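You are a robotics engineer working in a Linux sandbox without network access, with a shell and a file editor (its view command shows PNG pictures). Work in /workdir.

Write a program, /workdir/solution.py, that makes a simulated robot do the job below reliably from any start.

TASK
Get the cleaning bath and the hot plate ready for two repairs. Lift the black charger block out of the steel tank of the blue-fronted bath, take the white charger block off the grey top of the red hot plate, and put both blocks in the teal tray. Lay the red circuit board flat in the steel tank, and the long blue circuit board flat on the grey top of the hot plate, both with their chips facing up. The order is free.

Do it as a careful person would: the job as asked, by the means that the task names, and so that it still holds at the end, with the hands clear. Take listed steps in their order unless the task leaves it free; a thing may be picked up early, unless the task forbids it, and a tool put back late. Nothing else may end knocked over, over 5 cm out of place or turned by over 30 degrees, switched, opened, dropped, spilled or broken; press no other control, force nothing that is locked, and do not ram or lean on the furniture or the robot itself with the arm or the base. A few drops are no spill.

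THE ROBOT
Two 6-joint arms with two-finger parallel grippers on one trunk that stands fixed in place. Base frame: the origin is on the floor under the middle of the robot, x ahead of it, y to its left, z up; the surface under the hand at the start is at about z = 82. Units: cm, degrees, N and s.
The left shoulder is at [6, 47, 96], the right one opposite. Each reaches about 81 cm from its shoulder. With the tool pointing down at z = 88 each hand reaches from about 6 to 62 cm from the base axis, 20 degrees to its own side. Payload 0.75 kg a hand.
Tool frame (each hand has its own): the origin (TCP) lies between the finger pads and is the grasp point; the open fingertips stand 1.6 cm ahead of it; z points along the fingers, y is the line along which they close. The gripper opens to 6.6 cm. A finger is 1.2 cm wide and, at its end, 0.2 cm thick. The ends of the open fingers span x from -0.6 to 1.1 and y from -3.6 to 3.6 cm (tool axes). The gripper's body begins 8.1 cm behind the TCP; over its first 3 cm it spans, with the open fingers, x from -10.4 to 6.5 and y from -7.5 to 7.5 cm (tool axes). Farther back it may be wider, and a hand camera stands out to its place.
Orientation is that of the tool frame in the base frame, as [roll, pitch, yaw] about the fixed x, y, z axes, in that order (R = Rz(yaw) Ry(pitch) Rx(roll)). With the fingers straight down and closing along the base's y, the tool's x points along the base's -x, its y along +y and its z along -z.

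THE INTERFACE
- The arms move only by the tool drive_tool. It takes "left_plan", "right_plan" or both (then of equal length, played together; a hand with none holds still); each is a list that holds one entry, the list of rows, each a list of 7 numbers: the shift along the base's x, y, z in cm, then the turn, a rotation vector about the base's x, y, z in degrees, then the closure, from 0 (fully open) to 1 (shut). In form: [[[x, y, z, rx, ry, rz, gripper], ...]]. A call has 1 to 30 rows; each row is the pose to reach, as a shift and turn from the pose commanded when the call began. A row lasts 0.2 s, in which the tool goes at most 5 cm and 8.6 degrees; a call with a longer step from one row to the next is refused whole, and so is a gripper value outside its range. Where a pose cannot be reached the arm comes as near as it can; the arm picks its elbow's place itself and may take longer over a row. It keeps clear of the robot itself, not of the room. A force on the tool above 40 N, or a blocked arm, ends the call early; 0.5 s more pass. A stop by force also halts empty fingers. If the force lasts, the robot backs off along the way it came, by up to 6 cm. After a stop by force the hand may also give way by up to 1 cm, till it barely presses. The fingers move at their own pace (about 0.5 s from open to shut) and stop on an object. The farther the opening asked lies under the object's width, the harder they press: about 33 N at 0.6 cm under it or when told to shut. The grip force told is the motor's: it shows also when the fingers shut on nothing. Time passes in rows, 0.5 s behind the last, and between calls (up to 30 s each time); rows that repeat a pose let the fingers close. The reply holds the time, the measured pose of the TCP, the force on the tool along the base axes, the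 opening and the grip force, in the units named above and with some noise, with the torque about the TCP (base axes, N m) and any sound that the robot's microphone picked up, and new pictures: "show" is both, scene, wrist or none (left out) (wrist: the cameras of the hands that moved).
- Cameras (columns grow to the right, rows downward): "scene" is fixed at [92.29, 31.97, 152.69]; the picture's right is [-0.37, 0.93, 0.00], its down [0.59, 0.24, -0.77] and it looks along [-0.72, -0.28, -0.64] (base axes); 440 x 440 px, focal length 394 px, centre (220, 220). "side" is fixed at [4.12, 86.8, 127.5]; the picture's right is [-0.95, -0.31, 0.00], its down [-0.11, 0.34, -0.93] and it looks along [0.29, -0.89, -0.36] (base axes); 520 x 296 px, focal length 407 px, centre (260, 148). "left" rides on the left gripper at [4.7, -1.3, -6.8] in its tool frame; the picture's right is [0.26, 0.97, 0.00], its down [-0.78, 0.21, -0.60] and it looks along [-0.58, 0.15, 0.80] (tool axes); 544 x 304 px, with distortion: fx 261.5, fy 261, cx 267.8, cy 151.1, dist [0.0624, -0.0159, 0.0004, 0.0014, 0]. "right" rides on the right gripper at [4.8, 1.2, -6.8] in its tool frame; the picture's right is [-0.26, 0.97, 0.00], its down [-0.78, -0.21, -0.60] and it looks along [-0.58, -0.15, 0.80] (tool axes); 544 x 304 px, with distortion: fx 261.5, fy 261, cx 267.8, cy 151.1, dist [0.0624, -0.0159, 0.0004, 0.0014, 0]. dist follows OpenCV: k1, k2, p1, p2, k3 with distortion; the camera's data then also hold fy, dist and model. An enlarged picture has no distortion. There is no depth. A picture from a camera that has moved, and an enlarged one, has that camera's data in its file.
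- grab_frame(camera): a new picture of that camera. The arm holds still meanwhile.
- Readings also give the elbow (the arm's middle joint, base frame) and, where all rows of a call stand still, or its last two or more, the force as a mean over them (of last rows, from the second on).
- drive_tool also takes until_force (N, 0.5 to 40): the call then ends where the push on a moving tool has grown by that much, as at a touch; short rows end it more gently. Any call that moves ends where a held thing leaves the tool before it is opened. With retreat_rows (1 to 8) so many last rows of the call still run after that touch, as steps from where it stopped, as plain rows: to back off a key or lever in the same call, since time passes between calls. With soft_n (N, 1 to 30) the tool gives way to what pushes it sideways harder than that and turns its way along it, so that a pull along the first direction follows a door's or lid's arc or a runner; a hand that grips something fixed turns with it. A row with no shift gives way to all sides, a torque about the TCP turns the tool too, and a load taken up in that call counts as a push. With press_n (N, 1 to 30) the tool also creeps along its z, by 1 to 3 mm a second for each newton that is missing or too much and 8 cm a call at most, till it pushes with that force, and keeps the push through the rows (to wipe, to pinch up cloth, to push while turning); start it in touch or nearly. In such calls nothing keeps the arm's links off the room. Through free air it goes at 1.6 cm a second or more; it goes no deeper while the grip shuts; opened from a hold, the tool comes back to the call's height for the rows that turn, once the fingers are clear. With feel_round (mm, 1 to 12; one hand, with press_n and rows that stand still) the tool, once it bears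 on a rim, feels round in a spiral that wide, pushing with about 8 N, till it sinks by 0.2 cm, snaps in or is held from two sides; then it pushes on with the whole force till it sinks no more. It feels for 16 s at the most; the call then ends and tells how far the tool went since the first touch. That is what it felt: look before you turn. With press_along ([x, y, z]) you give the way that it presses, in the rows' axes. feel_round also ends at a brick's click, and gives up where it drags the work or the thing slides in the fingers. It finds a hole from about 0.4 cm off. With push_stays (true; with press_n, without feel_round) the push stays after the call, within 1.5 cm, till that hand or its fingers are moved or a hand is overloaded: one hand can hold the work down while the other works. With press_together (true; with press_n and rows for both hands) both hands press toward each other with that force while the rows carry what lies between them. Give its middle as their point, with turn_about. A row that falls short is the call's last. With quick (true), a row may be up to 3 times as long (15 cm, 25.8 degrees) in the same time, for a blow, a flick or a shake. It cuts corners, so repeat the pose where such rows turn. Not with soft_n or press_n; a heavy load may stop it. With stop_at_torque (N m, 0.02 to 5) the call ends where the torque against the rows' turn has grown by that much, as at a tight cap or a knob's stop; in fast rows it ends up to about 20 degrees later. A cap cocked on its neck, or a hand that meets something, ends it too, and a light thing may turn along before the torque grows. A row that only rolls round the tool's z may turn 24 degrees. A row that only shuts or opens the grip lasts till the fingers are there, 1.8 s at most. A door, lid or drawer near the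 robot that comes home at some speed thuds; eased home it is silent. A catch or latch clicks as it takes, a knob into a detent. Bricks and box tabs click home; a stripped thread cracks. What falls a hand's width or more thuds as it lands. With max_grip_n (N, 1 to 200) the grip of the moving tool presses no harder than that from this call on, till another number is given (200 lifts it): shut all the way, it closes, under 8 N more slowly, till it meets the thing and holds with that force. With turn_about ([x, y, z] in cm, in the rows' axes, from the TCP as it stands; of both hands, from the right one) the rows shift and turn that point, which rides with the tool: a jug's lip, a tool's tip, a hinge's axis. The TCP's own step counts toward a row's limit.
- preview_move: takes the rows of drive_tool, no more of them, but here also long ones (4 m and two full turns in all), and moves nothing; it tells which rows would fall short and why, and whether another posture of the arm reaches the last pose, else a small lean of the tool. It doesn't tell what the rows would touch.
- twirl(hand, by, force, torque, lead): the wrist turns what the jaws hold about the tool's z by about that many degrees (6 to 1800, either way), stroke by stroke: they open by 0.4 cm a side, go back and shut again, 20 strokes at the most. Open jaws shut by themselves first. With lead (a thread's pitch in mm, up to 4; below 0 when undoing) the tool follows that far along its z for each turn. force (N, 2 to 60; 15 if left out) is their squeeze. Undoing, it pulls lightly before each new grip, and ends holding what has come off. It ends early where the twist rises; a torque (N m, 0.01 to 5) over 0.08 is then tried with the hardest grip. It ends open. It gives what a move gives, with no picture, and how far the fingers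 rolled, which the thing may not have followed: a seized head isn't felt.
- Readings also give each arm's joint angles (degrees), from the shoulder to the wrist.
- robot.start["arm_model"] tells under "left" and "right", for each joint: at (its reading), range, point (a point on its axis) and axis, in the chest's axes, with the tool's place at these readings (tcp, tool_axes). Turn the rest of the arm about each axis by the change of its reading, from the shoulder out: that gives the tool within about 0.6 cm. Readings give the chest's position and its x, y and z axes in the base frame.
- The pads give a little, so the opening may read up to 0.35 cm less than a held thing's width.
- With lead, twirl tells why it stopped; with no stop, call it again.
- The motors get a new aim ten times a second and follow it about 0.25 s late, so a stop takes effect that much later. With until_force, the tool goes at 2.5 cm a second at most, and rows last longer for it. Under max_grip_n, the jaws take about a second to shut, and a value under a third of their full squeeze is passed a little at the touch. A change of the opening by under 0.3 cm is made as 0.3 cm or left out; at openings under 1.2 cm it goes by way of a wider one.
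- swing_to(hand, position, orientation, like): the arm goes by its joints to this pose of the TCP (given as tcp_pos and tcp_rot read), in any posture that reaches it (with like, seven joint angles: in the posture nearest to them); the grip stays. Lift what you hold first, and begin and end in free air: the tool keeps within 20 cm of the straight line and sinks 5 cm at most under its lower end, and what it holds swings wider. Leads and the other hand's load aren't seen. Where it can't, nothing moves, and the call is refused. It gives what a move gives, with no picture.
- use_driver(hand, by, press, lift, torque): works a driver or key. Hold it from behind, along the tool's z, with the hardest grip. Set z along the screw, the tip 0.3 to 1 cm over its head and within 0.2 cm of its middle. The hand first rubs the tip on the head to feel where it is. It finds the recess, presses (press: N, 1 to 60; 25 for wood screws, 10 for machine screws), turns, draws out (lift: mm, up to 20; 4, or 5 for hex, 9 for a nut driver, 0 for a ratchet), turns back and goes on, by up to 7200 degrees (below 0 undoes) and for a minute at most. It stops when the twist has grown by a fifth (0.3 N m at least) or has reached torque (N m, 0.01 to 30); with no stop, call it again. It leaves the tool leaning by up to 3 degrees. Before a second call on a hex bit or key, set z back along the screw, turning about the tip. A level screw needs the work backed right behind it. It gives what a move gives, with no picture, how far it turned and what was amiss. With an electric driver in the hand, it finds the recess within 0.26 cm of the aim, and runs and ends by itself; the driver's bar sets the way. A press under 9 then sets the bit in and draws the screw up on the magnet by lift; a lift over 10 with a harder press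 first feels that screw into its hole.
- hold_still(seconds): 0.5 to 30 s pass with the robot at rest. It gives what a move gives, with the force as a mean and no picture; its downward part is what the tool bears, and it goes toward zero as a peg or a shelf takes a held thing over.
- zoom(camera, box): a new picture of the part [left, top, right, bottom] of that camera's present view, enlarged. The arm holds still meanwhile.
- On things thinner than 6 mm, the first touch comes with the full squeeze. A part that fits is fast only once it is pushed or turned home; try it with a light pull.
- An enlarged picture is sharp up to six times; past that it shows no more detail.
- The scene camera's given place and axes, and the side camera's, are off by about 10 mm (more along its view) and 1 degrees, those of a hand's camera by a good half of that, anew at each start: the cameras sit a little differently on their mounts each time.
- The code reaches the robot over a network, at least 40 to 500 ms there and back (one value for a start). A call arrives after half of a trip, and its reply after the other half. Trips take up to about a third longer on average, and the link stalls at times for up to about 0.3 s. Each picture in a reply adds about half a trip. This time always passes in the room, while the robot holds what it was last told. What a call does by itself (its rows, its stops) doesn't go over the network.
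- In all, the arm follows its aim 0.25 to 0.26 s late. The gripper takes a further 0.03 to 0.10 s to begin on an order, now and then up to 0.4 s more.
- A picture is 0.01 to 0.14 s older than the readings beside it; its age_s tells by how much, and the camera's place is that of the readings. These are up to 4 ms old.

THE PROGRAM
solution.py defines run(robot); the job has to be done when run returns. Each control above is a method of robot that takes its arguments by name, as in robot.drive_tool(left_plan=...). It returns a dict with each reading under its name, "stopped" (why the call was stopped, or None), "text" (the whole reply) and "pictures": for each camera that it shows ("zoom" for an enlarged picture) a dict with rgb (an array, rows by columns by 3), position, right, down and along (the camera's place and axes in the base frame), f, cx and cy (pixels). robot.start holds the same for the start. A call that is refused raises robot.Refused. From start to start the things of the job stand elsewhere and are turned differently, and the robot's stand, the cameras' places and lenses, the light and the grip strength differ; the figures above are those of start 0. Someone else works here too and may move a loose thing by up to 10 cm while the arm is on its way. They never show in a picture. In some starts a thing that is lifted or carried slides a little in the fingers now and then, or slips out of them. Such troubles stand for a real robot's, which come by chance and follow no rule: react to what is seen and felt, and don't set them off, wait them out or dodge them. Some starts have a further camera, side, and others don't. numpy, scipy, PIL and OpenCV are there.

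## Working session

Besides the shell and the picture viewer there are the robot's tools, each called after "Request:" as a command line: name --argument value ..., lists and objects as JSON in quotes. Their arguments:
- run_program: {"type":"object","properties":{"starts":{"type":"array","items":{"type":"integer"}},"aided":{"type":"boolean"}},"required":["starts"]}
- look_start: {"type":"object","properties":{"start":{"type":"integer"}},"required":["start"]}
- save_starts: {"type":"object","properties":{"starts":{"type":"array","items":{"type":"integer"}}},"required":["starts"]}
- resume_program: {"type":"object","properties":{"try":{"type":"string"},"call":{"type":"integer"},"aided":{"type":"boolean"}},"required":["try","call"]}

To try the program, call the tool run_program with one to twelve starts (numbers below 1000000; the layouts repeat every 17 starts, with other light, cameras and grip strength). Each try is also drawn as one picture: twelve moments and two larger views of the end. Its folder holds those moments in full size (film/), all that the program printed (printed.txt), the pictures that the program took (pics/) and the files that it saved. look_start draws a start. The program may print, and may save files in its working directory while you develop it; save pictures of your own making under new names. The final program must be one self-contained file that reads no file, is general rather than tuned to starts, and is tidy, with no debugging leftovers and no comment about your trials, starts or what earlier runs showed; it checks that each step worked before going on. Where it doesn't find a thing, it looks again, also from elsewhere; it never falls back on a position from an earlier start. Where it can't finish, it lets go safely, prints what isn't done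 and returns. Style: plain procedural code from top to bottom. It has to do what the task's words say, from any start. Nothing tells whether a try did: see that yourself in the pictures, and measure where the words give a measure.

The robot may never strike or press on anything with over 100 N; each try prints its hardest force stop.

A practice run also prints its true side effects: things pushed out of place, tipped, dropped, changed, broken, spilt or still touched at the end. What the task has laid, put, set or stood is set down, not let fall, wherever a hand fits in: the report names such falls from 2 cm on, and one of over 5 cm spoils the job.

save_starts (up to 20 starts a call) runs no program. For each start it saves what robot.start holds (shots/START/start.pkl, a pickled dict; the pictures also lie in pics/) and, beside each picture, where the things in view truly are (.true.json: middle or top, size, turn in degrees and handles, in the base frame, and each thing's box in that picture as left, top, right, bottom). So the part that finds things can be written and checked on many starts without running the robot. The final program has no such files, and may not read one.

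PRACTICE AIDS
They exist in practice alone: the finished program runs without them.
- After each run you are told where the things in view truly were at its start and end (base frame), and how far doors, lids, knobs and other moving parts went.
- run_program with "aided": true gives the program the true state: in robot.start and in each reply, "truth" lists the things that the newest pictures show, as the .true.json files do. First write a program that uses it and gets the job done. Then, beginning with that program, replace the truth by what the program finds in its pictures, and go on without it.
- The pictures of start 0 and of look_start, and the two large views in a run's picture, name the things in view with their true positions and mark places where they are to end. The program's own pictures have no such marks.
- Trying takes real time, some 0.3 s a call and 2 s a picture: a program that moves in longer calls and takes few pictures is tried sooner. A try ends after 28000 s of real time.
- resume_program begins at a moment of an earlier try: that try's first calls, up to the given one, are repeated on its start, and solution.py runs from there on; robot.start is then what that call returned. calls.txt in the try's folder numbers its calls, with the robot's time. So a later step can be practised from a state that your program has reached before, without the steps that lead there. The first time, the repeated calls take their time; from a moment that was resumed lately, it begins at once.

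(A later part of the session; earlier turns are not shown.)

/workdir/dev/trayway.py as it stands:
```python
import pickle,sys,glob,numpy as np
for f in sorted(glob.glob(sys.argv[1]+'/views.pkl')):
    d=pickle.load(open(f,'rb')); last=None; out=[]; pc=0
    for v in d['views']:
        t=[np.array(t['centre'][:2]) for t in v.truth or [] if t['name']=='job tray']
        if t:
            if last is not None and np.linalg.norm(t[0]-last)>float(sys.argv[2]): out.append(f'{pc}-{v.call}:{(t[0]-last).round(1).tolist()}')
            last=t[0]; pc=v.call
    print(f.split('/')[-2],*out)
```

```bash
cd /workdir; python3 dev/trayway.py 'runs/027_start*' 0.25; for s in 510 527; do echo == $s; grep -v "^ *$" runs/027_start$s/printed.txt | grep -E "TR hand|\] prop |!!" | sed -E 's/ +/ /g; s/TR hand //; s/\[([0-9]+) [0-9]+\]/\1/; s/, /,/g' | cut -c1-150 | awk '/prop|!!/{print;next} {k=$0; sub(/.*tray/,"",k); if (NR%1==0) print}' | head -42; done
```

```text
027_start503 146-183:[0.2, 0.8]
027_start510 89-111:[-0.7, -0.7] 229-267:[0.6, -0.7]
027_start527 89-111:[-0.4, -0.4] 169-202:[2.4, 1.8] 252-291:[0.6, 0.1]
== 510
105 (42.3,7.7,83.7|81) lean 33 aim (42.3,7.7,83.2|80) gap 3.91 board [31.4,6.2,82.2] 177.0 0 tray [([42.0,10.5],2.0)]
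133 (28.5,-7.3,82.5|165) lean 1 aim (28.5,-7.5,81.2|165) gap 4.49 board [30.5,-7.6,82.2] 77.0 0 tray [([41.3,9.8],7.0)]
133 prop (41.6,-2.5,83.7|97) (41.4,-0.7,84.4|97) from (28.3,-7.5,82.5|165)
135 (40.9,-1.2,86.2|98) lean 20 aim (41.4,-0.7,86.1|97) gap 4.47 board [41.6,-3.1,84.9] 10.0 24 tray [([41.3,9.8],7.0)]
137 (41.8,-0.5,85.8|96) lean 21 aim (41.8,-0.3,85.1|96) gap 4.47 board [42.5,-2.4,84.5] 8.0 25 tray [([41.3,9.8],7.0)]
139 (41.8,-0.5,85.8|96) lean 21 aim (41.8,-0.3,85.1|96) gap 5.67 board [42.4,-2.9,83.9] 6.0 20 tray [([41.3,9.8],7.0)]
141 (41.3,-2.2,82.9|97) lean 20 aim (41.7,-2.3,82.9|96) gap 5.67 board [42.3,-3.3,83.8] 4.0 19 tray [([41.3,9.8],7.0)]
143 (41.3,-2.2,82.9|97) lean 21 aim (41.7,-2.3,81.8|96) gap 5.73 board [42.3,-3.5,83.7] 4.0 18 tray [([41.3,9.8],7.0)]
145 (41.3,-2.2,82.9|96) lean 21 aim (41.7,-2.3,83.1|96) gap 5.67 board [42.3,-3.6,83.7] 4.0 18 tray [([41.3,9.8],7.0)]
147 (41.3,-2.5,82.9|97) lean 20 aim (41.7,-2.3,83.1|96) gap 4.28 board [41.8,-4.1,83.7] 5.0 17 tray [([41.3,9.8],7.0)]
153 (38.6,-23.7,91.7|139) lean 2 aim (38.7,-23.6,90.8|139) gap 4.26 board [39.7,-24.3,93.1] 48.0 2 tray [([41.3,9.8],7.0)]
189 (39.7,15.4,83.2|-33) lean 1 aim (39.7,15.3,82.6|-33) gap 3.91 board [31.4,6.2,82.2] 177.0 0 tray [([41.4,9.8],7.0)]
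236 (26.7,6.3,82.2|-91) lean 0 aim (26.8,6.0,81.3|-91) gap 4.49 board [27.4,6.4,82.2] 177.0 0 tray [([41.3,9.8],7.0)]
236 prop (32.1,7.8,83.7|-173) (32.0,7.8,83.7|-173) from (26.7,6.3,82.3|-91)
238 (31.6,8.3,84.0|-172) lean 19 aim (32.0,7.8,85.1|-173) gap 4.49 board [32.4,8.0,83.9] 96.0 16 tray [([41.9,9.1],8.0)]
240 (31.9,7.7,84.1|-174) lean 20 aim (32.3,7.2,85.4|-174) gap 4.49 board [32.7,7.4,84.1] 94.0 17 tray [([41.9,9.1],8.0)]
242 (31.9,7.7,84.1|-174) lean 20 aim (32.3,7.2,85.4|-174) gap 5.69 board [32.4,7.3,83.7] 96.0 18 tray [([41.9,9.1],8.0)]
244 (32.1,7.8,83.9|-173) lean 21 aim (32.5,7.3,84.6|-173) gap 5.69 board [32.2,7.2,83.7] 97.0 18 tray [([41.9,9.1],8.0)]
246 (32.2,7.5,83.7|-173) lean 21 aim (32.5,7.3,83.5|-173) gap 5.69 board [32.1,7.1,83.7] 98.0 17 tray [([41.9,9.1],8.0)]
248 (32.2,7.4,83.6|-173) lean 21 aim (32.5,7.3,83.0|-173) gap 5.69 board [32.0,7.1,83.6] 98.0 17 tray [([41.9,9.1],8.0)]
250 (32.3,7.4,83.1|-173) lean 21 aim (32.5,7.3,82.5|-173) gap 5.69 board [31.9,7.1,83.6] 98.0 17 tray [([41.9,9.1],8.0)]
252 (32.1,7.9,83.0|-173) lean 21 aim (32.5,7.3,84.0|-173) gap 5.69 board [31.9,7.1,83.6] 98.0 17 tray [([41.9,9.1],8.0)]
254 (32.0,7.9,83.1|-173) lean 21 aim (32.5,7.3,84.0|-173) gap 4.49 board [31.8,7.5,83.7] 98.0 17 tray [([41.9,9.1],8.0)]
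261 (35.8,38.8,91.2|2) lean 1 aim (35.9,38.6,90.4|2) gap 4.49 board [37.0,38.8,91.7] -89.0 2 tray [([41.9,9.1],8.0)]
== 527
105 (41.3,5.6,83.9|91) lean 33 aim (41.3,5.7,83.2|90) gap 3.91 board [31.4,6.2,82.2] 177.0 0 tray [([42.1,10.6],1.0)]
150 (28.7,-4.2,82.7|-14) lean 0 aim (28.7,-3.9,81.4|-14) gap 4.49 board [28.6,-4.4,82.2] 76.0 0 tray [([41.6,10.1],5.0)]
150 prop (41.5,-2.1,83.7|-85) (41.5,-2.0,83.7|95) from (28.6,-4.1,82.7|-14)
151 !! TEXT ['stopped in row 11 (right hand): the held thing left the tool; the commanded pose is now the measured one']
152 (33.8,-3.9,84.7|35) lean 8 aim (33.8,-3.9,84.7|35) gap 3.53 board [32.6,-4.5,82.2] 114.0 0 tray [([41.6,10.1],5.0)]
176 (31.8,-4.6,82.7|23) lean 1 aim (31.5,-4.6,81.4|23) gap 4.49 board [32.7,-4.7,82.2] 114.0 0 tray [([41.6,10.1],5.0)]
176 prop (41.5,-1.8,83.7|-86) (41.5,-2.5,83.5|94) from (31.5,-4.6,82.7|23)
178 (41.4,-2.4,85.7|94) lean 21 aim (41.5,-2.5,85.4|94) gap 4.49 board [42.0,-2.1,84.8] -175.0 18 tray [([44.0,11.9],2.0)]
180 (41.8,-2.4,84.9|94) lean 21 aim (41.7,-2.6,84.1|94) gap 4.49 board [42.4,-2.1,84.1] -175.0 18 tray [([44.0,11.9],2.0)]
182 (41.8,-2.4,84.9|94) lean 21 aim (41.7,-2.6,84.1|94) gap 5.69 board [42.4,-2.2,83.6] -176.0 16 tray [([44.0,11.9],2.0)]
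184 (41.3,-2.2,83.4|94) lean 20 aim (41.4,-2.0,83.1|94) gap 5.69 board [42.4,-2.2,83.6] -176.0 16 tray [([44.0,11.9],2.0)]
186 (41.6,-1.9,83.1|93) lean 20 aim (41.5,-2.0,82.0|94) gap 5.64 board [42.4,-2.2,83.6] -176.0 16 tray [([44.0,11.9],2.0)]
188 (41.5,-1.9,83.1|94) lean 20 aim (41.4,-2.0,83.1|94) gap 5.71 board [42.4,-2.2,83.6] -176.0 16 tray [([44.0,11.9],2.0)]
190 (41.3,-2.0,83.2|94) lean 20 aim (41.4,-2.0,83.1|94) gap 4.32 board [42.0,-2.3,83.7] -175.0 17 tray [([44.0,11.9],2.0)]
196 (38.6,-23.3,91.7|9) lean 1 aim (38.5,-23.6,90.6|9) gap 4.32 board [39.5,-23.7,92.6] 100.0 2 tray [([44.0,11.9],2.0)]
232 (43.5,15.9,83.0|-36) lean 1 aim (43.5,15.8,82.5|-36) gap 3.89 board [31.4,6.2,82.2] 177.0 0 tray [([44.0,11.9],2.0)]
261 (30.3,6.4,82.2|-90) lean 0 aim (30.8,6.2,81.2|-90) gap 4.49 board [31.1,6.2,82.2] 178.0 0 tray [([44.0,11.9],2.0)]
261 prop (34.9,9.8,83.7|4) (35.0,9.8,83.7|4) from (30.6,6.4,82.2|-90)
263 (34.7,10.5,84.7|4) lean 20 aim (34.9,9.8,85.1|4) gap 4.49 board [35.3,10.8,84.5] -88.0 23 tray [([44.6,12.0],3.0)]
265 (35.0,9.8,84.8|4) lean 21 aim (35.2,9.1,84.6|4) gap 4.49 board [35.6,10.0,84.7] -87.0 24 tray [([44.6,12.0],3.0)]
267 (35.0,9.6,84.8|4) lean 21 aim (35.2,9.1,84.6|4) gap 5.69 board [35.4,10.0,83.8] -87.0 19 tray [([44.6,12.0],3.0)]
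269 (35.0,9.6,83.6|4) lean 21 aim (35.2,9.3,83.1|4) gap 5.69 board [35.0,10.0,83.7] -87.0 18 tray [([44.6,12.0],3.0)]
271 (35.1,9.5,82.5|4) lean 21 aim (35.2,9.3,82.0|4) gap 5.69 board [34.7,10.0,83.7] -87.0 18 tray [([44.6,12.0],3.0)]
273 (35.0,9.6,82.4|4) lean 21 aim (35.2,9.3,81.5|4) gap 5.66 board [34.6,10.0,83.6] -87.0 17 tray [([44.6,12.0],3.0)]
275 (35.0,9.5,82.4|4) lean 21 aim (35.2,9.3,81.0|4) gap 5.57 board [34.4,10.0,83.6] -87.0 17 tray [([44.6,12.0],3.0)]
277 (35.0,9.6,82.4|4) lean 21 aim (35.2,9.3,82.1|4) gap 5.64 board [34.4,10.0,83.6] -87.0 17 tray [([44.6,12.0],3.0)]
279 (35.0,9.5,82.4|4) lean 21 aim (35.2,9.3,82.1|4) gap 4.22 board [34.2,9.7,83.6] -88.0 17 tray [([44.6,12.0],3.0)]
285 (36.2,38.5,91.2|3) lean 1 aim (36.3,38.4,90.4|3) gap 4.22 board [35.9,38.7,92.9] -89.0 3 tray [([44.6,12.0],3.0)]
```

```bash
cd /workdir && wc -l src/*.py && cat src/e_plan.py
```

```text
  140 src/a_geom.py
  205 src/b_arm.py
  265 src/c_find.py
   52 src/d_board.py
  506 src/e_plan.py
 1168 total


# ---------------------------------------------------------------- keeping clear

def hand_points(opening):
    """Points on the fingers, the gripper's body and the wrist, in the hand's frame."""
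    fingers = [[x, side * (opening / 2 + 0.22 + 0.43 * height), -height] for height in np.arange(0, 9.7, 0.8)
               for side in (-1, 1) for x in np.linspace(-0.5 - 0.35 * height, 0.5 + 0.21 * height, 3)]
    half = [(6.5, 0), (6.5, 3), (5, 5.5), (3.5, 7.5), (1, 7.5), (-1.5, 7.5), (-4.5, 7.5), (-6.5, 6), (-8.5, 5), (-10.4, 3.5), (-10.4, 1)]
    body = [[x, side * y, -height] for x, y in half for side in (-1, 1) for height in (8.6 if x > 6 else 9.7, 11.5, 13.5)]
    wrist = [spin(yaw) @ [5.0, 0, -height] for yaw in range(0, 360, 45) for height in (16, 19, 22, 25)]
    return np.array(fingers + body + wrist)


def obstacles(things, without, above):
    """The blocks of all other known things that stand higher than a level, as rows (x, y, length, width, top, yaw)."""
    rows = [[*placed(thing.pose, [x, y, 0])[:2], length, width, thing.pose[0][2] + top, np.radians(heading(thing.pose[1]))]
            for thing in vars(things).values() if thing.pose and thing is not without
            for x, y, length, width, top in thing.blocks]
    return np.array([row for row in rows + [[0, 0, 999, 999, BENCH, 0]] if row[4] > above + 0.2]).reshape(-1, 6)


def clearance(points, blocks):
    x, y, length, width, top, yaw = blocks.T[..., None]
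    dx, dy = points[:, 0] - x, points[:, 1] - y
    gaps = np.maximum(abs(dx * np.cos(yaw) + dy * np.sin(yaw)) - length / 2, abs(dy * np.cos(yaw) - dx * np.sin(yaw)) - width / 2)
    return np.maximum(gaps, points[:, 2] - top).min(initial=99.0)


def strain(hand, pose, room):
    """The cost of a pose of the hand that has this much room around it; endless if it cannot be taken."""
    spare = spare_reach(hand, pose)
    if spare < 1 or room < 0.35:
        return np.inf
    return 2 * max(2.2 - room, 0) ** 2 + 0.15 * max(5 - spare, 0) ** 2 + abs(wrist_roll(hand, pose)) / 150


def route(hand, things, end, room=3.4):
    """The way over everything to a pose, or to as near above it as leaves this much room."""
    points = hand_points(hand.opening)
    if hand.load:
        points = np.vstack([points, local(hand.grip, hand.load.points)])
    blocks = obstacles(things, hand.load, 0)
    poses = [hand.wish] + way(hand, hand.wish, end, 3.0)
    needed = np.array([pose[0][2] + next(lift for lift in np.arange(0, 99, 0.5) if clearance(placed(raised(pose, lift), points), blocks) > room)
                       for pose in poses])
    arch = maximum_filter1d(np.minimum(np.maximum.accumulate(needed), np.maximum.accumulate(needed[::-1])[::-1]), 3)
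    steps = np.arange(len(poses))
    heights = (arch - 2.8 * abs(steps - steps[:, None])).max(1)
    return [raised(pose, height - pose[0][2]) for pose, height in zip(poses + [end], [*heights, needed[-1]])]


def travel(hand, things, end):
    move(hand, route(hand, things, end))


def descend(hand, pose):
    """Come down to a pose in short steps, which the hand can follow closely."""
    while hand.wish[0][2] > pose[0][2] + 3.5:
        steer(hand, raised(pose, hand.wish[0][2] - pose[0][2] - 2.5))
    steer(hand, pose)


def touch_down(hand, steps, push):
    """Sink by steps until the hand bears on something and lags behind its command; then ease off to a lag of push."""
    slack, lag = hand_pose(hand)[0][2] - hand.aim[0][2], 0.0
    for step in steps:
        drive(hand, way(hand, hand.aim, raised(hand.aim, -step), 0.31))
        lag = hand_pose(hand)[0][2] - hand.aim[0][2] - slack
        if lag > 0.45 and hand.reply[hand.name + "_force"][2] > 8.5:
            break
    drive(hand, [raised(hand.aim, lag - push)])
    hand.wish = np.r_[hand.wish[0][:2], hand_pose(hand)[0][2]], hand.wish[1]


# ---------------------------------------------------------------- looking around

def look_at(hand, things, spot, angle, distance, slant=0.44):
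    """Take a picture of a spot, with the hand turned by an angle from its plain way of facing it."""
    offset = [4.7 - slant * (distance + 8.4), 0, distance]
    poses = [(spot - axes @ offset, axes) for axes in
             (hand_axes(bearing(hand, spot) + part * angle, lean) for part in (1, 0.5, 0) for lean in (0, 10, 20, 30))]
    pose = next((pose for pose in poses if spare_reach(hand, pose) > 1), None)
    if pose is None:
        return None
    travel(hand, things, raised(pose, 1.5))
    move(hand, [raised(hand.wish, -1.5)], 1.0)
    return look(hand)


def park(hand, things):
    travel(hand, things, (np.array([22.0, 36.0 * hand.side, 110.0]), hand_axes(0)))


def survey(hand, things, skew):
    """Pictures of the hand's half of the bench from high up, with the hand turned by skew."""
    views = []
    move(hand, [raised(hand.wish, max(108 - hand.wish[0][2], 0))])
    for x, y, z, yaw in ((22, 36, 112, 0), (22, 29, 114, 0), (22, 22, 112, 0), (20, 8, 106, 0), (34, 20, 106, -80)):
        pose = np.array([x, y * hand.side, z], float), hand_axes((yaw + skew) * hand.side)
        travel(hand, things, raised(pose, 1.5))
        move(hand, [pose], 1.0)
        views.append(look(hand))
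    return views


def calibrate(hand, things, views):
    """Learn where the hand and its camera truly are, from the fingertips and from views of the nearest board."""
    if find_mount(hand, views) < 0.6:
        raise Trouble(f"the {hand.name} camera does not show its fingertips")
    middle = np.array([36.0, 15.0 * hand.side, BENCH])
    matches = [(find([put_right(hand, view)], things, board, middle, 26), board) for view in views[2:] for board in (things.red, things.blue)]
    matches = [(match, board) for match, board in matches if match.pose]
    if not matches:
        raise Trouble(f"the {hand.name} camera sees no circuit board")
    match, board = max(matches, key=lambda pair: min(pair[0].score, 0.8) + 0.003 * hand.side * pair[0].pose[0][1])
    spot, sightings = match.pose[0], []
    for angle in (30, 80, -30, -80, 0, 55, -55, 110, -110, 15, -15):
        view = look_at(hand, things, spot, angle * hand.side, 19.5)
        match = view and find([view], things, board, spot, 14)
        if match and match.score > 0.8 * board.sure:
            pose = fit_board(view, match.pose)
            spot = match.pose[0]
            if pose:
                sightings.append((view.reading, relative(corrected(hand, view.reading), pose)))
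                while fit_flaws(hand, sightings) > 4.5 and len(sightings) > 1:
                    sightings.pop(0)
                spot = np.r_[joined(corrected(hand, view.reading), sightings[-1][1])[0][:2], BENCH]
                board.pose = spot, match.pose[1]
        if len(sightings) == 4:
            break
    if len(sightings) < 2:
        raise Trouble(f"the {hand.name} camera could not be set on the {board.name}")


def find_appliance(hand, things, views):
    """Find the appliance on the hand's half of the bench."""
    views, middle = [put_right(hand, view) for view in views[:3]], np.array([40.0, 28.0 * hand.side, BENCH])
    choices = [thing for thing in (things.bath, things.plate) if not thing.pose]
    for count, angle in enumerate((0, -70, 50, -35, 25, 80, -100)):
        match, thing = max(((find(views, things, thing, middle, 18), thing) for thing in choices), key=lambda pair: pair[0].score)
        if count >= 3 and match.score > thing.sure:
            thing.pose = match.pose
            return thing
        spot = match.pose[0] + thing.size[2] * UP if match.pose else middle + 12 * UP
        views += filter(None, [look_at(hand, things, spot, angle * hand.side, 17, 0.6)])
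    raise Trouble(f"the {hand.name} camera finds no appliance")


def overview(robot):
    return make_view(robot.grab_frame(camera="scene")["pictures"]["scene"])


def seek(hand, things, thing, spots, reach, needed):
    """Look for a thing around each spot, and from other sides at what seems like it; tells whether it is found.

    Unless it is plainly upright, two views must agree on it with the needed merit.
    """
    hints = []
    for angle in np.resize((0, 60, -60, 25, -100, 100, -25), len(spots) + 4):
        if not spots:
            break
        spot = spots.pop(0)
        spot = np.r_[spot[:2], ground(things, spot) if thing.goal else BENCH]
        view = look_at(hand, things, spot + thing.size[2] * UP, angle * hand.side, *((11, 0.46) if thing.goal else (20, 0.52)))
        match = view and recognise(view, things, thing, spot, reach)
        if not match or match.merit < 0.7:
            continue
        earlier = [hint for hint in hints if np.linalg.norm(match.pose[0] - hint.pose[0]) < 2.5]
        agreed = match.merit > needed and any(hint.shape is match.shape and hint.merit > needed - 0.1 for hint in earlier)
        if (agreed or match.upright and match.merit > max(needed, 1)) and match.share > (0.75 if thing.goal else 0.6):
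            vars(thing).update(match.shape, upright=match.upright)
            settle(things, thing, match)
            return True
        if len(earlier) < 2 + (match.merit > needed):
            hints.append(match)
            spots.insert(0, match.pose[0])
    return False


def locate(hand, things, thing, guess):
    """Find a loose thing: where it should be, else where the bench has changed, else anywhere in the hand's part of it."""
    place = thing.pose[0] if thing.pose else guess
    if seek(hand, things, thing, [place] * 3, *((14, 1.0) if thing.upright else (6, 0.8))):
        return
    park(hand, things)
    spots = [spot for spot in changed_spots(hand.overview, overview(hand.robot), things) for _ in range(3)]
    sweep = [np.array([x, y * hand.side, BENCH]) for y in (10, -4, 22, 36, 48) for x in (30, 44)]
    if not (seek(hand, things, thing, spots, 6, 0.8) or seek(hand, things, thing, sweep * 2, 14, 1.1)):
        thing.pose = None if thing.goal else thing.pose
        raise Hopeless(f"the {thing.name} is nowhere to be seen")


def confirm(hand, things, thing):
    """Look from where the hand is: is the thing still within a finger's width of its known place?"""
    match = find([look(hand)], things, thing, thing.pose[0], 1.4, heading(thing.pose[1]) + np.array([-5, 5]))
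    if match.share < 0.2 or match.score * (0.7 + 0.3 / match.share) < 0.8 * thing.sure:
        return False
    settle(things, thing, match)
    return True


# ---------------------------------------------------------------- choosing grips and places

def grips(hand, things, thing, pose):
    """The ways to take a thing that lies at a pose, cheapest first, as (cost, hand's pose in the thing's frame, opening)."""
    blocks, width = obstacles(things, thing, pose[0][2]), thing.size[1]
    leans, shifts, height = ((0, 8, -8), (0, 1, -1, 2, -2), 0.0) if is_board(thing) else ((0, 10, -10, 18, 25, 32), (0, 0.7, -0.7), 0.2)
    found = []
    for opening in (OPEN, width + 1.1):
        points = hand_points(opening)
        for flip, lean, shift in product((0, 180), leans, shifts):
            grip = np.array([shift, 0, height]), hand_axes(flip, lean)
            at = joined(pose, grip)
            cost = strain(hand, at, clearance(placed(at, points), blocks)) + abs(lean) * (0.3 if is_board(thing) else 0.03)
            found.append((cost + 0.6 * abs(shift) + 0.8 * (OPEN - opening), grip, opening))
    return sorted((entry for entry in found if entry[0] < np.inf), key=lambda entry: entry[0])


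def best_place(hand, things, thing, grip, limit=np.inf):
    """The cost and pose of the best place for a thing, so gripped, in its goal; the tray has a half for each hand."""
    holder = thing.goal
    level = BENCH + holder.floor[2]
    blocks = obstacles(things, thing, level)
    points = np.vstack([placed(grip, hand_points(thing.size[1] + 1.0)), thing.points])
    taken = wrist_roll(hand, joined(thing.pose, grip))
    home = np.array([0.0, 0.0 if is_board(thing) else 4.5 * hand.side])
    spots = [home] if is_board(thing) else np.array(list(product((-1.5, 0, 1.5), np.arange(-6, 6.1, 0.75))))
    best = limit, None
    for spot in sorted(spots, key=lambda spot: np.linalg.norm(spot - home)):
        place = np.r_[placed(holder.pose, [*spot, 0])[:2], level]
        away = 0.6 * np.linalg.norm(spot - home) + sum(max(4 - 1.5 * np.linalg.norm(place - old), 0) for old in thing.blocked)
        for yaw in range(0, 360, 10) if away < best[0] else ():
            pose = place, spin(heading(holder.pose[1]) + yaw)
            at = joined(pose, grip)
            cost = away + abs(wrist_roll(hand, at) - taken) / 120
            if cost + strain(hand, at, 9) < best[0]:
                cost += strain(hand, at, clearance(placed(pose, points), blocks))
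                best = min(best, (cost, pose), key=lambda entry: entry[0])
    return best


def best_grip(hand, things, thing, choices):
    """Of the ways to take a thing, the grip and opening that serve best to put it in its goal as well."""
    best = np.inf, *choices[0][1:]
    for cost, grip, opening in choices:
        if cost < best[0]:
            best = min(best, (cost + best_place(hand, things, thing, grip, best[0] - cost)[0] + 0.01, grip, opening), key=lambda entry: entry[0])
    return best


def best_prop(hand, things, thing):
    """The best pose for the board in the hand to lean in, with one end on the bench and the other on the tray's rim."""
    tray, blocks = things.tray, obstacles(things, thing, BENCH)
    fingers, foot = hand_points(thing.size[1] + 1.1), thing.points[thing.points[:, 0] < -1]
    best = np.inf, None
    for side, part, flip in product((0, 90, 270), np.linspace(-1, 1, 9), (0, 180)):
        depth, length = tray.size[:2] if side == 0 else tray.size[1::-1]
        facing = spin(heading(tray.pose[1]) + side)
        slope = (tray.pose[0] + facing @ [-depth / 2 - 2.5, part * (length / 2 - 3.5), 1.7], facing @ turn([0, -20.5, 0]))
        pose = slope[0], slope[1] @ spin(flip)
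        at = raised(pose, -1.5)[0], pose[1] @ hand.grip[1]
        if placed(slope, foot)[:, 0].min() > WORK_AREA[0] - 2:
            cost = strain(hand, at, clearance(np.vstack([placed(at, fingers), placed(slope, foot)]), blocks)) + 0.5 * part ** 2
            cost += np.linalg.norm(at[0] - hand.wish[0]) / 12 + abs(wrist_roll(hand, at) - wrist_roll(hand, hand.wish)) / 60
            best = min(best, (cost, pose), key=lambda entry: entry[0])
    return best[1]


def best_slide(hand, things, thing):
    """How to slide a thing to where the fingers have room: the cost, the fingertips' pose on it, and the shift."""
    level = thing.pose[0][2]
    blocks, shut = obstacles(things, thing, level), hand_points(0.0)
    room = min(clearance(placed(thing.pose, thing.points), blocks) - 0.1, 0.8)
    best = np.inf, None, None
    for distance, direction in product((2, 3.5, 5, 7, 9, 12), range(0, 360, 30)):
        shift = spin(direction)[:, 0] * distance
        end = thing.pose[0] + shift, thing.pose[1]
        if (0.25 * distance > best[0] or abs(end[0][0] - np.mean(WORK_AREA)) > max(np.ptp(WORK_AREA) / 2, abs(thing.pose[0][0] - np.mean(WORK_AREA)))
                or np.any(ground(things, placed(end, thing.points)) != level)
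                or any(clearance(placed(thing.pose, thing.points) + part * shift, blocks) < room for part in (0.25, 0.5, 0.75, 1))):
            continue
        cost = 0.25 * distance + min((entry[0] for entry in grips(hand, things, thing, end)), default=np.inf)
        for yaw, lean in product(range(0, 360, 30) if cost < best[0] else (), (0, 10, 20, 30)):
            press = thing.pose[0] + thing.size[2] * UP, hand_axes(yaw, lean)
            total = cost + 0.02 * lean + max(strain(hand, at, clearance(placed(at, shut), blocks))
                                             for at in (press, (press[0] + shift, press[1])))
            best = min(best, (total, press, shift), key=lambda entry: entry[0])
    return best


# ---------------------------------------------------------------- handling the things

def come_to(hand, things, thing, grip, opening):
    """Bring the fingertips to just above their place on a thing; False if it seems to have moved meanwhile."""
    def over(height):
        place, axes = joined(raised(thing.pose, thing.rise), grip)
        return place + axes[:, 2] / axes[2, 2] * (height + thing.size[2] - grip[0][2]), axes

    found_again = any(np.linalg.norm(thing.pose[0] - spot) < 1.5 for spot in thing.doubted)
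    travel(hand, things, over(7))
    for height in (4.5, 2.2):
        descend(hand, over(height))
        if not confirm(hand, things, thing) and not found_again:
            thing.doubted.append(thing.pose[0])
            return False
    set_opening(hand, opening)
    for height in (1.2, 0.4):
        descend(hand, over(height))
    return True


def back_off(hand):
    move(hand, [raised(hand.wish, 6)], 1.5)
    set_opening(hand, OPEN)


def holds(hand):
    return abs(gap(hand) - hand.load.size[1] + 0.12) < 0.35


def slide(hand, things, thing, press, shift):
    """Slide a thing along with the shut fingertips on its middle."""
    if come_to(hand, things, thing, relative(thing.pose, press), 0.0):
        touch_down(hand, [0.9, 0.5, 0.5, 0.5], 0.9)
        drive(hand, way(hand, hand.aim, (hand.aim[0] + shift + unit(shift), hand.aim[1]), 0.4))
        hand.wish, thing.pose = (hand.wish[0] + shift, hand.wish[1]), (thing.pose[0] + shift, thing.pose[1])
        thing.slides += 1
        back_off(hand)


def squeeze(hand, thing):
    """Shut the fingers slowly on a thing; if they stick on the ground, the hand eases off until they slide."""
    opening = thing.size[1] - 1.0
    try:
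        drive(hand, [hand.aim] * 7, [*np.linspace(hand.opening, opening, 6)[1:], opening, opening])
    except Trouble:
        set_opening(hand, opening)
    for _ in range(5):
        if gap(hand) > thing.size[1] + 0.05:
            drive(hand, [raised(hand.aim, 0.15)] * 2)
    if not holds(hand):
        raise Trouble(f"the fingers missed the {thing.name}")


def take(hand, things, thing):
    """Grip a thing, or else make it easier to grip; hand.load tells which."""
    choices = grips(hand, things, thing, thing.pose)
    cost = choices[0][0] if choices else np.inf
    if cost > (4 if is_board(thing) else 7) + 2 * thing.slides and not thing.slope:
        sliding, press, shift = best_slide(hand, things, thing)
        if sliding + 1 < cost:
            return slide(hand, things, thing, press, shift)
    if not choices:
        raise Hopeless(f"the {hand.name} hand has no way to take the {thing.name}")
    _, grip, opening = best_grip(hand, things, thing, choices)
    if not come_to(hand, things, thing, grip, opening):
        return
    if not is_board(thing):
        descend(hand, raised(joined(thing.pose, grip), thing.rise + 0.9))
    touch_down(hand, [1.1, 0.5, 0.5, 0.5], 0.4 if is_board(thing) else -0.2)
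    hand.load, hand.grip, thing.laid = thing, grip, False
    squeeze(hand, thing)
    hand.grip = np.array([local(thing.pose, hand_pose(hand)[0])[0], *grip[0][1:]]), grip[1]
    if is_board(thing) and not thing.slope and not in_goal(thing):
        take_deeper(hand, things, thing)


def take_deeper(hand, things, thing):
    """Lean a board, held by the very fingertips, on the tray's rim and grip it again well inside the fingers."""
    pose = best_prop(hand, things, thing)
    if pose is None:
        return
    if thing.pose[0][2] == BENCH:
        pose = raised(pose, hand.wish[0][2] - BENCH)
    at = joined(pose, hand.grip)
    move(hand, [raised(hand.wish, 0.6), *route(hand, things, raised(at, 1.2), 1.0)])
    steer(hand, raised(at, 0.3))
    set_opening(hand, thing.size[1] + 1.1)
    hand.grip = np.zeros(3), hand.grip[1]
    steer(hand, raised(joined(pose, hand.grip), -0.6))
    touch_down(hand, [1.1, 0.5, 0.5], -0.2)
    squeeze(hand, thing)


def carry(hand, things, pose):
    """Take the load in one sweep to a pose and lower it until it bears; tells how far above the pose that is."""
    at = joined(pose, hand.grip)
    low, steps = (0.9, [0.9, 0.6, 0.6, 0.6]) if is_board(hand.load) else (4.6, [1.1] + [0.7] * 8)
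    if np.linalg.norm(at[0] - hand.wish[0]) < 1.5:
        path = [raised(at, low + 2), raised(at, low + 2.5)]
    else:
        path = route(hand, things, raised(at, low + 3.5), 3.4 if is_board(hand.load) else 5.2) + [raised(at, low + 3.5), raised(at, low + 1.7)]
    move(hand, [raised(hand.wish, 0.6), raised(hand.wish, 1.8), *path, raised(at, low + 0.6), raised(at, low)])
    hand.load.laid = is_board(hand.load)
    touch_down(hand, steps, 0.1)
    return hand.wish[0][2] - at[0][2]


def put(hand, things, thing):
    """Set the load down in its goal and let go.

    A charger that bears early is tried in a second place; if it is the same there, it has slid low in the fingers.
    """
    for _ in range(2):
        pose = thing.pose if in_goal(thing) else best_place(hand, things, thing, hand.grip)[1]
        if pose is None:
            raise Trouble(f"the {hand.name} hand has no way to put the {thing.name} in the {thing.goal.name}")
        if carry(hand, things, pose) < 2.0 + thing.goal.rise:
            break
        if is_board(thing):
            raise Trouble(f"the {thing.name} met something on its way down")
        thing.blocked.append(pose[0])
    thing.laid = True
    let_go(hand, things)


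def let_go(hand, things):
    thing, hand.load = hand.load, None
    place, axes = joined(hand_pose(hand), inverse(hand.grip))
    thing.pose = np.r_[place[:2], ground(things, place)], spin(heading(axes))
    set_opening(hand, thing.size[1] + 1.0)
    back_off(hand)


def free_hand(hand, things):
    """After a trouble: put back what the fingers still hold, open them and draw back."""
    if hand.load and holds(hand):
        carry(hand, things, hand.load.pose)
    if hand.load:
        let_go(hand, things)
    elif hand.opening < OPEN:
        back_off(hand)


def in_goal(thing):
    return not thing.slope and np.all(within(thing.goal, placed(thing.pose, thing.points), -0.3))


def deliver(hand, things, thing, guess):
    """Work on a thing until the camera shows it in its goal, where the hand has set it down; tells whether it does."""
    for _ in range(12):
        try:
            free_hand(hand, things)
            if thing.goal is things.tray or not thing.laid:
                locate(hand, things, things.tray, np.array([43.0, 4.0, BENCH]))
            locate(hand, things, thing, guess)
            if is_board(thing) and not thing.upright and not thing.slope:
                raise Hopeless("it lies with its chips down")
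            if thing.laid and in_goal(thing):
                return True
            take(hand, things, thing)
            if hand.load:
                put(hand, things, thing)
        except Trouble as trouble:
            print(f"{thing.name}: {trouble}")
            if isinstance(trouble, Hopeless):
                break
    return False


# ---------------------------------------------------------------- the job

def get_ready(hand, things):
    """Set the hand's camera right and find the appliance on its side; None if that fails from three sets of views."""
    for skew in (0, -25, 20):
        try:
            views = survey(hand, things, skew)
            calibrate(hand, things, views)
            return find_appliance(hand, things, views)
        except Trouble as trouble:
            print(trouble)


def withdraw(hand, things):
    """Let go safely and take the hand out of the other's way."""
    for _ in range(3):
        try:
            free_hand(hand, things)
            return park(hand, things)
        except Trouble as trouble:
            print(trouble)


def run(robot):
    things = make_things()
    left, right = make_hand(robot, "left"), make_hand(robot, "right")
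    jobs, done = [], {thing.name: False for thing in vars(things).values() if thing.goal}
    withdraw(right, things)
    for hand in (left, right):
        appliance = get_ready(hand, things)
        withdraw(hand, things)
        if appliance:
            jobs.insert(0, (hand, appliance, *((things.black, things.red) if appliance is things.bath else (things.white, things.blue))))

    # The first round does the work; the second sees that all has stayed put, and mends what has not.
    for hand, appliance, charger, board in jobs * 2:
        hand.overview = hand.overview or overview(robot)
        done[charger.name] = deliver(hand, things, charger, appliance.pose[0])
        if not (charger.pose and within(appliance, charger.pose[0])):
            done[board.name] = deliver(hand, things, board, np.array([33.0, 10.0 * hand.side, BENCH]))
        withdraw(hand, things)

    for thing in vars(things).values():
        if thing.goal:
            print(f"{thing.name} to the {thing.goal.name}: {'done' if done[thing.name] else 'NOT DONE'}")
```

```bash
cd /workdir && cat src/a_geom.py src/b_arm.py
```

```text
"""Clear the cleaning bath and the hot plate, and lay a circuit board in each.

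All lengths are in cm and all angles in degrees, in the robot's base frame.  A pose is a pair (place, axes).
The pose of a hand is that of the point between its two fingertip edges.
"""
from itertools import product
from types import SimpleNamespace

import cv2
import numpy as np
from scipy.ndimage import map_coordinates, maximum_filter1d
from scipy.optimize import least_squares
from scipy.spatial.transform import Rotation

BENCH = 82.0
UP = np.array([0.0, 0.0, 1.0])
TIP = np.array([0.3, 0.0, 1.6])                 # the middle of the fingertip edges in the tool frame
OPEN = 6.6
FINGERS_DOWN = np.diag([-1.0, 1.0, -1.0])

WORK_AREA = (27.0, 46.0)                        # in x: between the bench's front edge and the tools behind
BACK = 57.0                                     # nothing of the job lies farther off than this
BOARD_RINGS = np.array([[-4.43, -1.86, 0.16], [4.43, -1.86, 0.16], [4.43, 1.86, 0.16], [-4.43, 1.86, 0.16]])


class Trouble(Exception):
    """A step did not work."""


class Hopeless(Trouble):
    """A step would not work however often it were tried."""


# ---------------------------------------------------------------- geometry

def turn(vector):
    return Rotation.from_rotvec(vector, degrees=True).as_matrix()


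def turn_vector(matrix):
    return Rotation.from_matrix(matrix).as_rotvec(degrees=True)


def spin(yaw):
    return turn([0.0, 0.0, yaw])


def wrap(angle, period=360.0):
    return (angle + period / 2) % period - period / 2


def unit(vector):
    return vector / np.linalg.norm(vector, axis=-1, keepdims=True)


def heading(axes):
    """The yaw of a thing or a hand, told by its y axis."""
    return np.degrees(np.arctan2(-axes[0, 1], axes[1, 1]))


def hand_axes(yaw, lean=0.0):
    """Fingers down with the camera looking along yaw; a lean swings the fingertips that way."""
    return spin(yaw) @ turn([0.0, -lean, 0.0]) @ FINGERS_DOWN


def inverse(pose):
    return -pose[0] @ pose[1], pose[1].T


def placed(pose, points):
    return pose[0] + np.asarray(points, float) @ pose[1].T


def local(pose, points):
    return (np.asarray(points, float) - pose[0]) @ pose[1]


def joined(outer, inner):
    return placed(outer, inner[0]), outer[1] @ inner[1]


def relative(outer, pose):
    return local(outer, pose[0]), outer[1].T @ pose[1]


def nudged(pose, change):
    """The pose shifted by change[:3] and turned about its own place by change[3:]."""
    return pose[0] + change[:3], turn(change[3:]) @ pose[1]


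def difference(pose, other):
    return np.r_[pose[0] - other[0], turn_vector(pose[1] @ other[1].T)]


def raised(pose, height):
    return pose[0] + height * UP, pose[1]


# ---------------------------------------------------------------- cameras

def make_view(picture):
    axes = np.array([picture["right"], picture["down"], picture["along"]], float).T
    return SimpleNamespace(
        rgb=np.asarray(picture["rgb"], np.float32),
        pose=(np.array(picture["position"], float), Rotation.from_matrix(axes).as_matrix()),
        focal=np.array([picture["f"], picture.get("fy", picture["f"])], float),
        centre=np.array([picture["cx"], picture["cy"]], float) - 0.5,
        dist=np.array(picture.get("dist", np.zeros(5)), float),
        clear=np.ones(picture["rgb"].shape[:2], np.float32))


def project(view, points, pose=None):
    """The pixels of points; those behind the camera land far outside the picture."""
    seen = local(pose or view.pose, points)
    x, y = (np.clip(seen[..., i] / np.maximum(seen[..., 2], 0.01), -1.7, 1.7) for i in (0, 1))
    k1, k2, p1, p2 = view.dist[:4]
    r2 = np.minimum(x * x + y * y, 2.5)
    radial = 1 + k1 * r2 + k2 * r2 * r2
    bent = np.stack([x * radial + 2 * p1 * x * y + p2 * (r2 + 2 * x * x),
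                     y * radial + p1 * (r2 + 2 * y * y) + 2 * p2 * x * y], -1)
    return np.where(seen[..., 2:] > 0.5, bent * view.focal + view.centre, -999.0)


def sample(image, pixels, order=1):
    return map_coordinates(image, [pixels[..., 1], pixels[..., 0]], order=order)


def grid(size, scale):
    """Points of a plane, scale to the cm, around its middle."""
    counts = [2 * int(round(side * scale / 2)) + 1 for side in size]
    x, y = np.meshgrid(*[(np.arange(n) - n // 2) / scale for n in counts])
    return np.stack([x, y, np.zeros_like(x)], -1)


def top_view(view, points):
    """The colours that the camera sees at a grid of points, and where it sees them at all."""
    pixels = project(view, points).astype(np.float32)
    return (cv2.remap(view.rgb, pixels, None, cv2.INTER_CUBIC, borderMode=cv2.BORDER_REPLICATE),
            cv2.remap(view.clear, pixels, None, cv2.INTER_LINEAR) > 0.99)



# ---------------------------------------------------------------- the arms

def make_hand(robot, name):
    model = robot.start["arm_model"][name]
    points = np.array(model["point"])
    hand = SimpleNamespace(
        robot=robot, name=name, side=1 if name == "left" else -1, reply=robot.start, opening=OPEN,
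        shoulder=points[1] + robot.start["chest position"],
        links=[np.linalg.norm(a - b) for a, b in ((points[3], points[1]), (points[5], points[3]))],
        length=np.linalg.norm(points[5] - model["tcp"]) + TIP[2],
        flaws=np.zeros(13), load=None, grip=None, overview=None)
    hand.aim = hand.wish = read_pose(hand)
    hand.mount = hand.given_mount = relative(hand.aim, make_view(robot.start["pictures"][name]).pose)
    return hand


def read_pose(hand):
    axes = Rotation.from_euler("xyz", hand.reply[hand.name + "_tcp_rot"], degrees=True).as_matrix()
    return hand.reply[hand.name + "_tcp_pos"] + axes @ TIP, axes


def gap(hand):
    return hand.reply[hand.name + "_finger_gap"]


def bearing(hand, point):
    return np.degrees(np.arctan2(point[1] - hand.shoulder[1], point[0] - hand.shoulder[0]))


def arm_shape(hand, pose):
    """Elbow and wrist for a pose of the hand."""
    wrist = pose[0] - hand.length * pose[1][:, 2]
    out = wrist - hand.shoulder
    span, (upper, fore) = np.linalg.norm(out), hand.links
    rise = np.arcsin(out[2] / span) + np.arccos(np.clip((span ** 2 + upper ** 2 - fore ** 2) / (2 * span * upper), -1, 1))
    return hand.shoulder + upper * (np.cos(rise) * unit(out * [1, 1, 0]) + np.sin(rise) * UP), wrist


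def wrist_roll(hand, pose):
    return wrap(heading(pose[1]) - bearing(hand, arm_shape(hand, pose)[1]))


def spare_reach(hand, pose):
    """How far the arm is from its limits at a pose, in cm or their like; below 0 it cannot get there."""
    elbow, wrist = arm_shape(hand, pose)
    span, bend = np.linalg.norm(wrist - hand.shoulder), np.degrees(np.arccos(unit(wrist - elbow) @ pose[1][:, 2]))
    return min(sum(hand.links) - 1.5 - span, span - 22, (bend - 20) / 3, (120 - bend) / 3,
               (160 - abs(wrist_roll(hand, pose))) / 5)


def flaw_effects(hand, pose):
    """How each flaw (six joint offsets, the tool's shift and turn, the stand's height) moves the hand."""
    elbow, wrist = arm_shape(hand, pose)
    across, forearm, tool = spin(bearing(hand, wrist))[:, 1], unit(wrist - elbow), pose[1][:, 2]
    axes = np.array([UP, across, across, forearm, unit(np.cross(forearm, tool)), tool])
    points = np.array([hand.shoulder, hand.shoulder, elbow, wrist, wrist, wrist])
    effects = np.zeros((6, 13))
    effects[:3, :6], effects[3:, :6] = np.radians(np.cross(axes, pose[0] - points)).T, axes.T
    effects[:3, 6:9], effects[3:, 9:12], effects[2, 12] = pose[1], pose[1], 1.0
    return effects


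def corrected(hand, pose):
    """The true pose of a hand that reads this one."""
    return nudged(pose, flaw_effects(hand, pose) @ hand.flaws)


def uncorrected(hand, pose):
    guess = nudged(pose, -flaw_effects(hand, pose) @ hand.flaws)
    return nudged(pose, -flaw_effects(hand, guess) @ hand.flaws)


def hand_pose(hand):
    return corrected(hand, read_pose(hand))


def drive(hand, poses, openings=None):
    """Command the poses, one a row, in the frame of the readings."""
    steps = list(zip(poses, openings or [hand.opening] * len(poses)))
    for first in range(0, len(steps), 30):
        part, tcp = steps[first:first + 30], placed(hand.aim, -TIP)
        rows = [np.r_[placed(pose, -TIP) - tcp, turn_vector(pose[1] @ hand.aim[1].T), 1 - opening / OPEN].tolist()
                for pose, opening in part]
        try:
            hand.reply = hand.robot.drive_tool(**{hand.name + "_plan": [rows]})
        except hand.robot.Refused as refusal:
            hand.wish = hand_pose(hand)
            raise Trouble(f"a move of the {hand.name} hand was refused ({refusal})")
        hand.aim, hand.opening = part[-1]
        astray = np.linalg.norm(difference(read_pose(hand), hand.aim) * [1, 1, 1, 0.3, 0.3, 0.3]) > 4.5
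        if hand.reply["stopped"] or "out of reach" in hand.reply["text"] or astray:
            hand.aim, hand.wish = read_pose(hand), hand_pose(hand)
            raise Trouble(f"the {hand.name} hand fell short of its aim ({hand.reply['stopped'] or 'out of reach'})")


def way(hand, start, end, step):
    """Poses along a straight line; the hand turns the way round that its wrist allows."""
    yaws = [wrist_roll(hand, pose) + bearing(hand, arm_shape(hand, pose)[1]) for pose in (start, end)]
    twist = yaws[1] - yaws[0]
    rest = turn_vector(spin(-twist) @ end[1] @ start[1].T)
    count = int(max(np.linalg.norm(end[0] - start[0]) / step, (abs(twist) + np.linalg.norm(rest)) / min(2.5 * step, 8.4))) + 1
    return [(start[0] + part * (end[0] - start[0]), spin(part * twist) @ turn(part * rest) @ start[1])
            for part in np.arange(1, count + 1) / count]


def in_reach(hand, pose):
    """The pose, drawn in toward the shoulder if the arm cannot stretch that far."""
    inward = unit((hand.shoulder - pose[0]) * [1, 1, 0])
    choices = ((pose[0] + distance * inward, pose[1]) for distance in np.arange(0, 15, 0.5))
    return next((choice for choice in choices if spare_reach(hand, uncorrected(hand, choice)) > -0.5), pose)


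def move(hand, waypoints, step=4.2):
    poses = [hand.aim]
    for pose in waypoints:
        hand.wish = in_reach(hand, pose)
        poses += way(hand, poses[-1], uncorrected(hand, hand.wish), step)
    drive(hand, poses[1:] + poses[-1:])


def steer(hand, pose, step=0.5):
    """Go on to a pose nearby, making up for how far the soft joints have left the hand off the last one."""
    poses = way(hand, hand.aim, nudged(hand.aim, difference(pose, hand_pose(hand))), step)
    hand.wish = pose
    drive(hand, poses + poses[-1:])


def set_opening(hand, opening):
    if abs(opening - gap(hand)) > 0.2 or opening != hand.opening:
        drive(hand, [hand.aim] * 4, [opening] * 4)


# ---------------------------------------------------------------- the hand cameras

def finger_edges():
    """Points along the three straight edges that outline each open fingertip, and the edges' directions."""
    edges = []
    for side in (-1, 1):
        near, far = (np.array([x, side * (OPEN / 2 - 0.012), 0.0]) for x in (0.49, -0.49))
        back = near + [0.0, side * 0.22, 0.0]
        own = [(far + [-0.877, side * 0.245, -2.5], far), (far, near), (back, back + [0.52, side * 1.08, -2.5])]
        edges += own if side < 0 else [edge[::-1] for edge in own]
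    parts = np.linspace(0.08, 0.92, 12)
    return (np.array([start + part * (end - start) for start, end in edges for part in parts]),
            np.array([end - start for start, end in edges for _ in parts]))


def find_mount(hand, views):
    """Find how the camera sits on the hand from the outline of the open fingers; tells what share of it fits."""
    view, (points, runs) = views[0], finger_edges()
    bright = cv2.GaussianBlur(np.max([each.rgb.max(2) for each in views], axis=0), (0, 0), 0.8)
    along = project(view, points + 0.01 * runs, hand.given_mount) - project(view, points, hand.given_mount)
    normals = unit(np.c_[-along[:, 1], along[:, 0]])
    steps = np.arange(-2.0, 2.01, 0.1)
    shifts = np.stack(np.meshgrid(steps, steps, steps[::3]), -1).reshape(-1, 1, 3)
    pixels = project(view, points - shifts, hand.given_mount)
    outside, inside = (sample(bright, pixels + side * 2.5 * normals) + 20 for side in (1, -1))
    contrast = np.minimum(np.log(outside / inside), 0.6).mean(1)
    change = np.r_[shifts[contrast.argmax(), 0], 0.0, 0.0, 0.0]
    for width in (4, 3, 2):
        offsets = np.arange(-width, width + 0.01, 0.1)
        pixels = project(view, points, nudged(hand.given_mount, change))
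        slope = np.gradient(sample(bright, pixels[:, None] + offsets[:, None] * normals[:, None], 3), axis=1)
        found, sharp = pixels + offsets[slope.argmax(1), None] * normals, slope.max(1) > 0.4

        def misses(change):
            off = project(view, points, nudged(hand.given_mount, change)) - found
            return np.r_[(off * normals).sum(1)[sharp], 0.8 * change[3:]]

        fit = least_squares(misses, change, loss="cauchy", f_scale=0.4)
        change = fit.x
    hand.mount = nudged(hand.given_mount, change)
    return np.sum(abs(fit.fun[:-3]) < 0.7) / len(points)


def free_of_fingers(hand, view):
    """1 where the fingers and their load leave the picture free."""
    clear = np.ones(view.rgb.shape[:2], np.uint8)
    rows, columns = clear.shape
    shapes = [project(view, local(hand.grip, hand.load.points * 1.15), hand.mount)] if hand.load else []
    for side in (-1, 1):
        corners = [[x, side * (gap(hand) / 2 - 0.1 + y), -height] for height, xs, ys in
                   ((-0.1, (-0.6, 0.6), (0.0, 0.45)), (5.0, (-2.4, 1.7), (0.3, 2.7))) for x in xs for y in ys]
        seen = local(hand.mount, corners)
        pixels = seen[:, :2] / seen[:, 2:] * view.focal + view.centre
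        shapes += [np.vstack([pixels, project(view, corners[:4], hand.mount)]),
                   np.vstack([pixels[4:], [[columns * (side > 0), rows], [pixels[4, 0], 1.2 * rows]]])]
    for shape in shapes:
        cv2.fillConvexPoly(clear, cv2.convexHull(shape[shape[:, 0] != -999].astype(np.int32)), 0)
    return clear.astype(np.float32)


def look(hand):
    view = make_view(hand.robot.grab_frame(camera=hand.name)["pictures"][hand.name])
    view.reading = joined(view.pose, inverse(hand.given_mount))
    return put_right(hand, view)


def put_right(hand, view):
    """Give a view the camera's true place, as far as it is known by now."""
    view.pose = joined(corrected(hand, view.reading), hand.mount)
    view.clear = free_of_fingers(hand, view)
    return view
```

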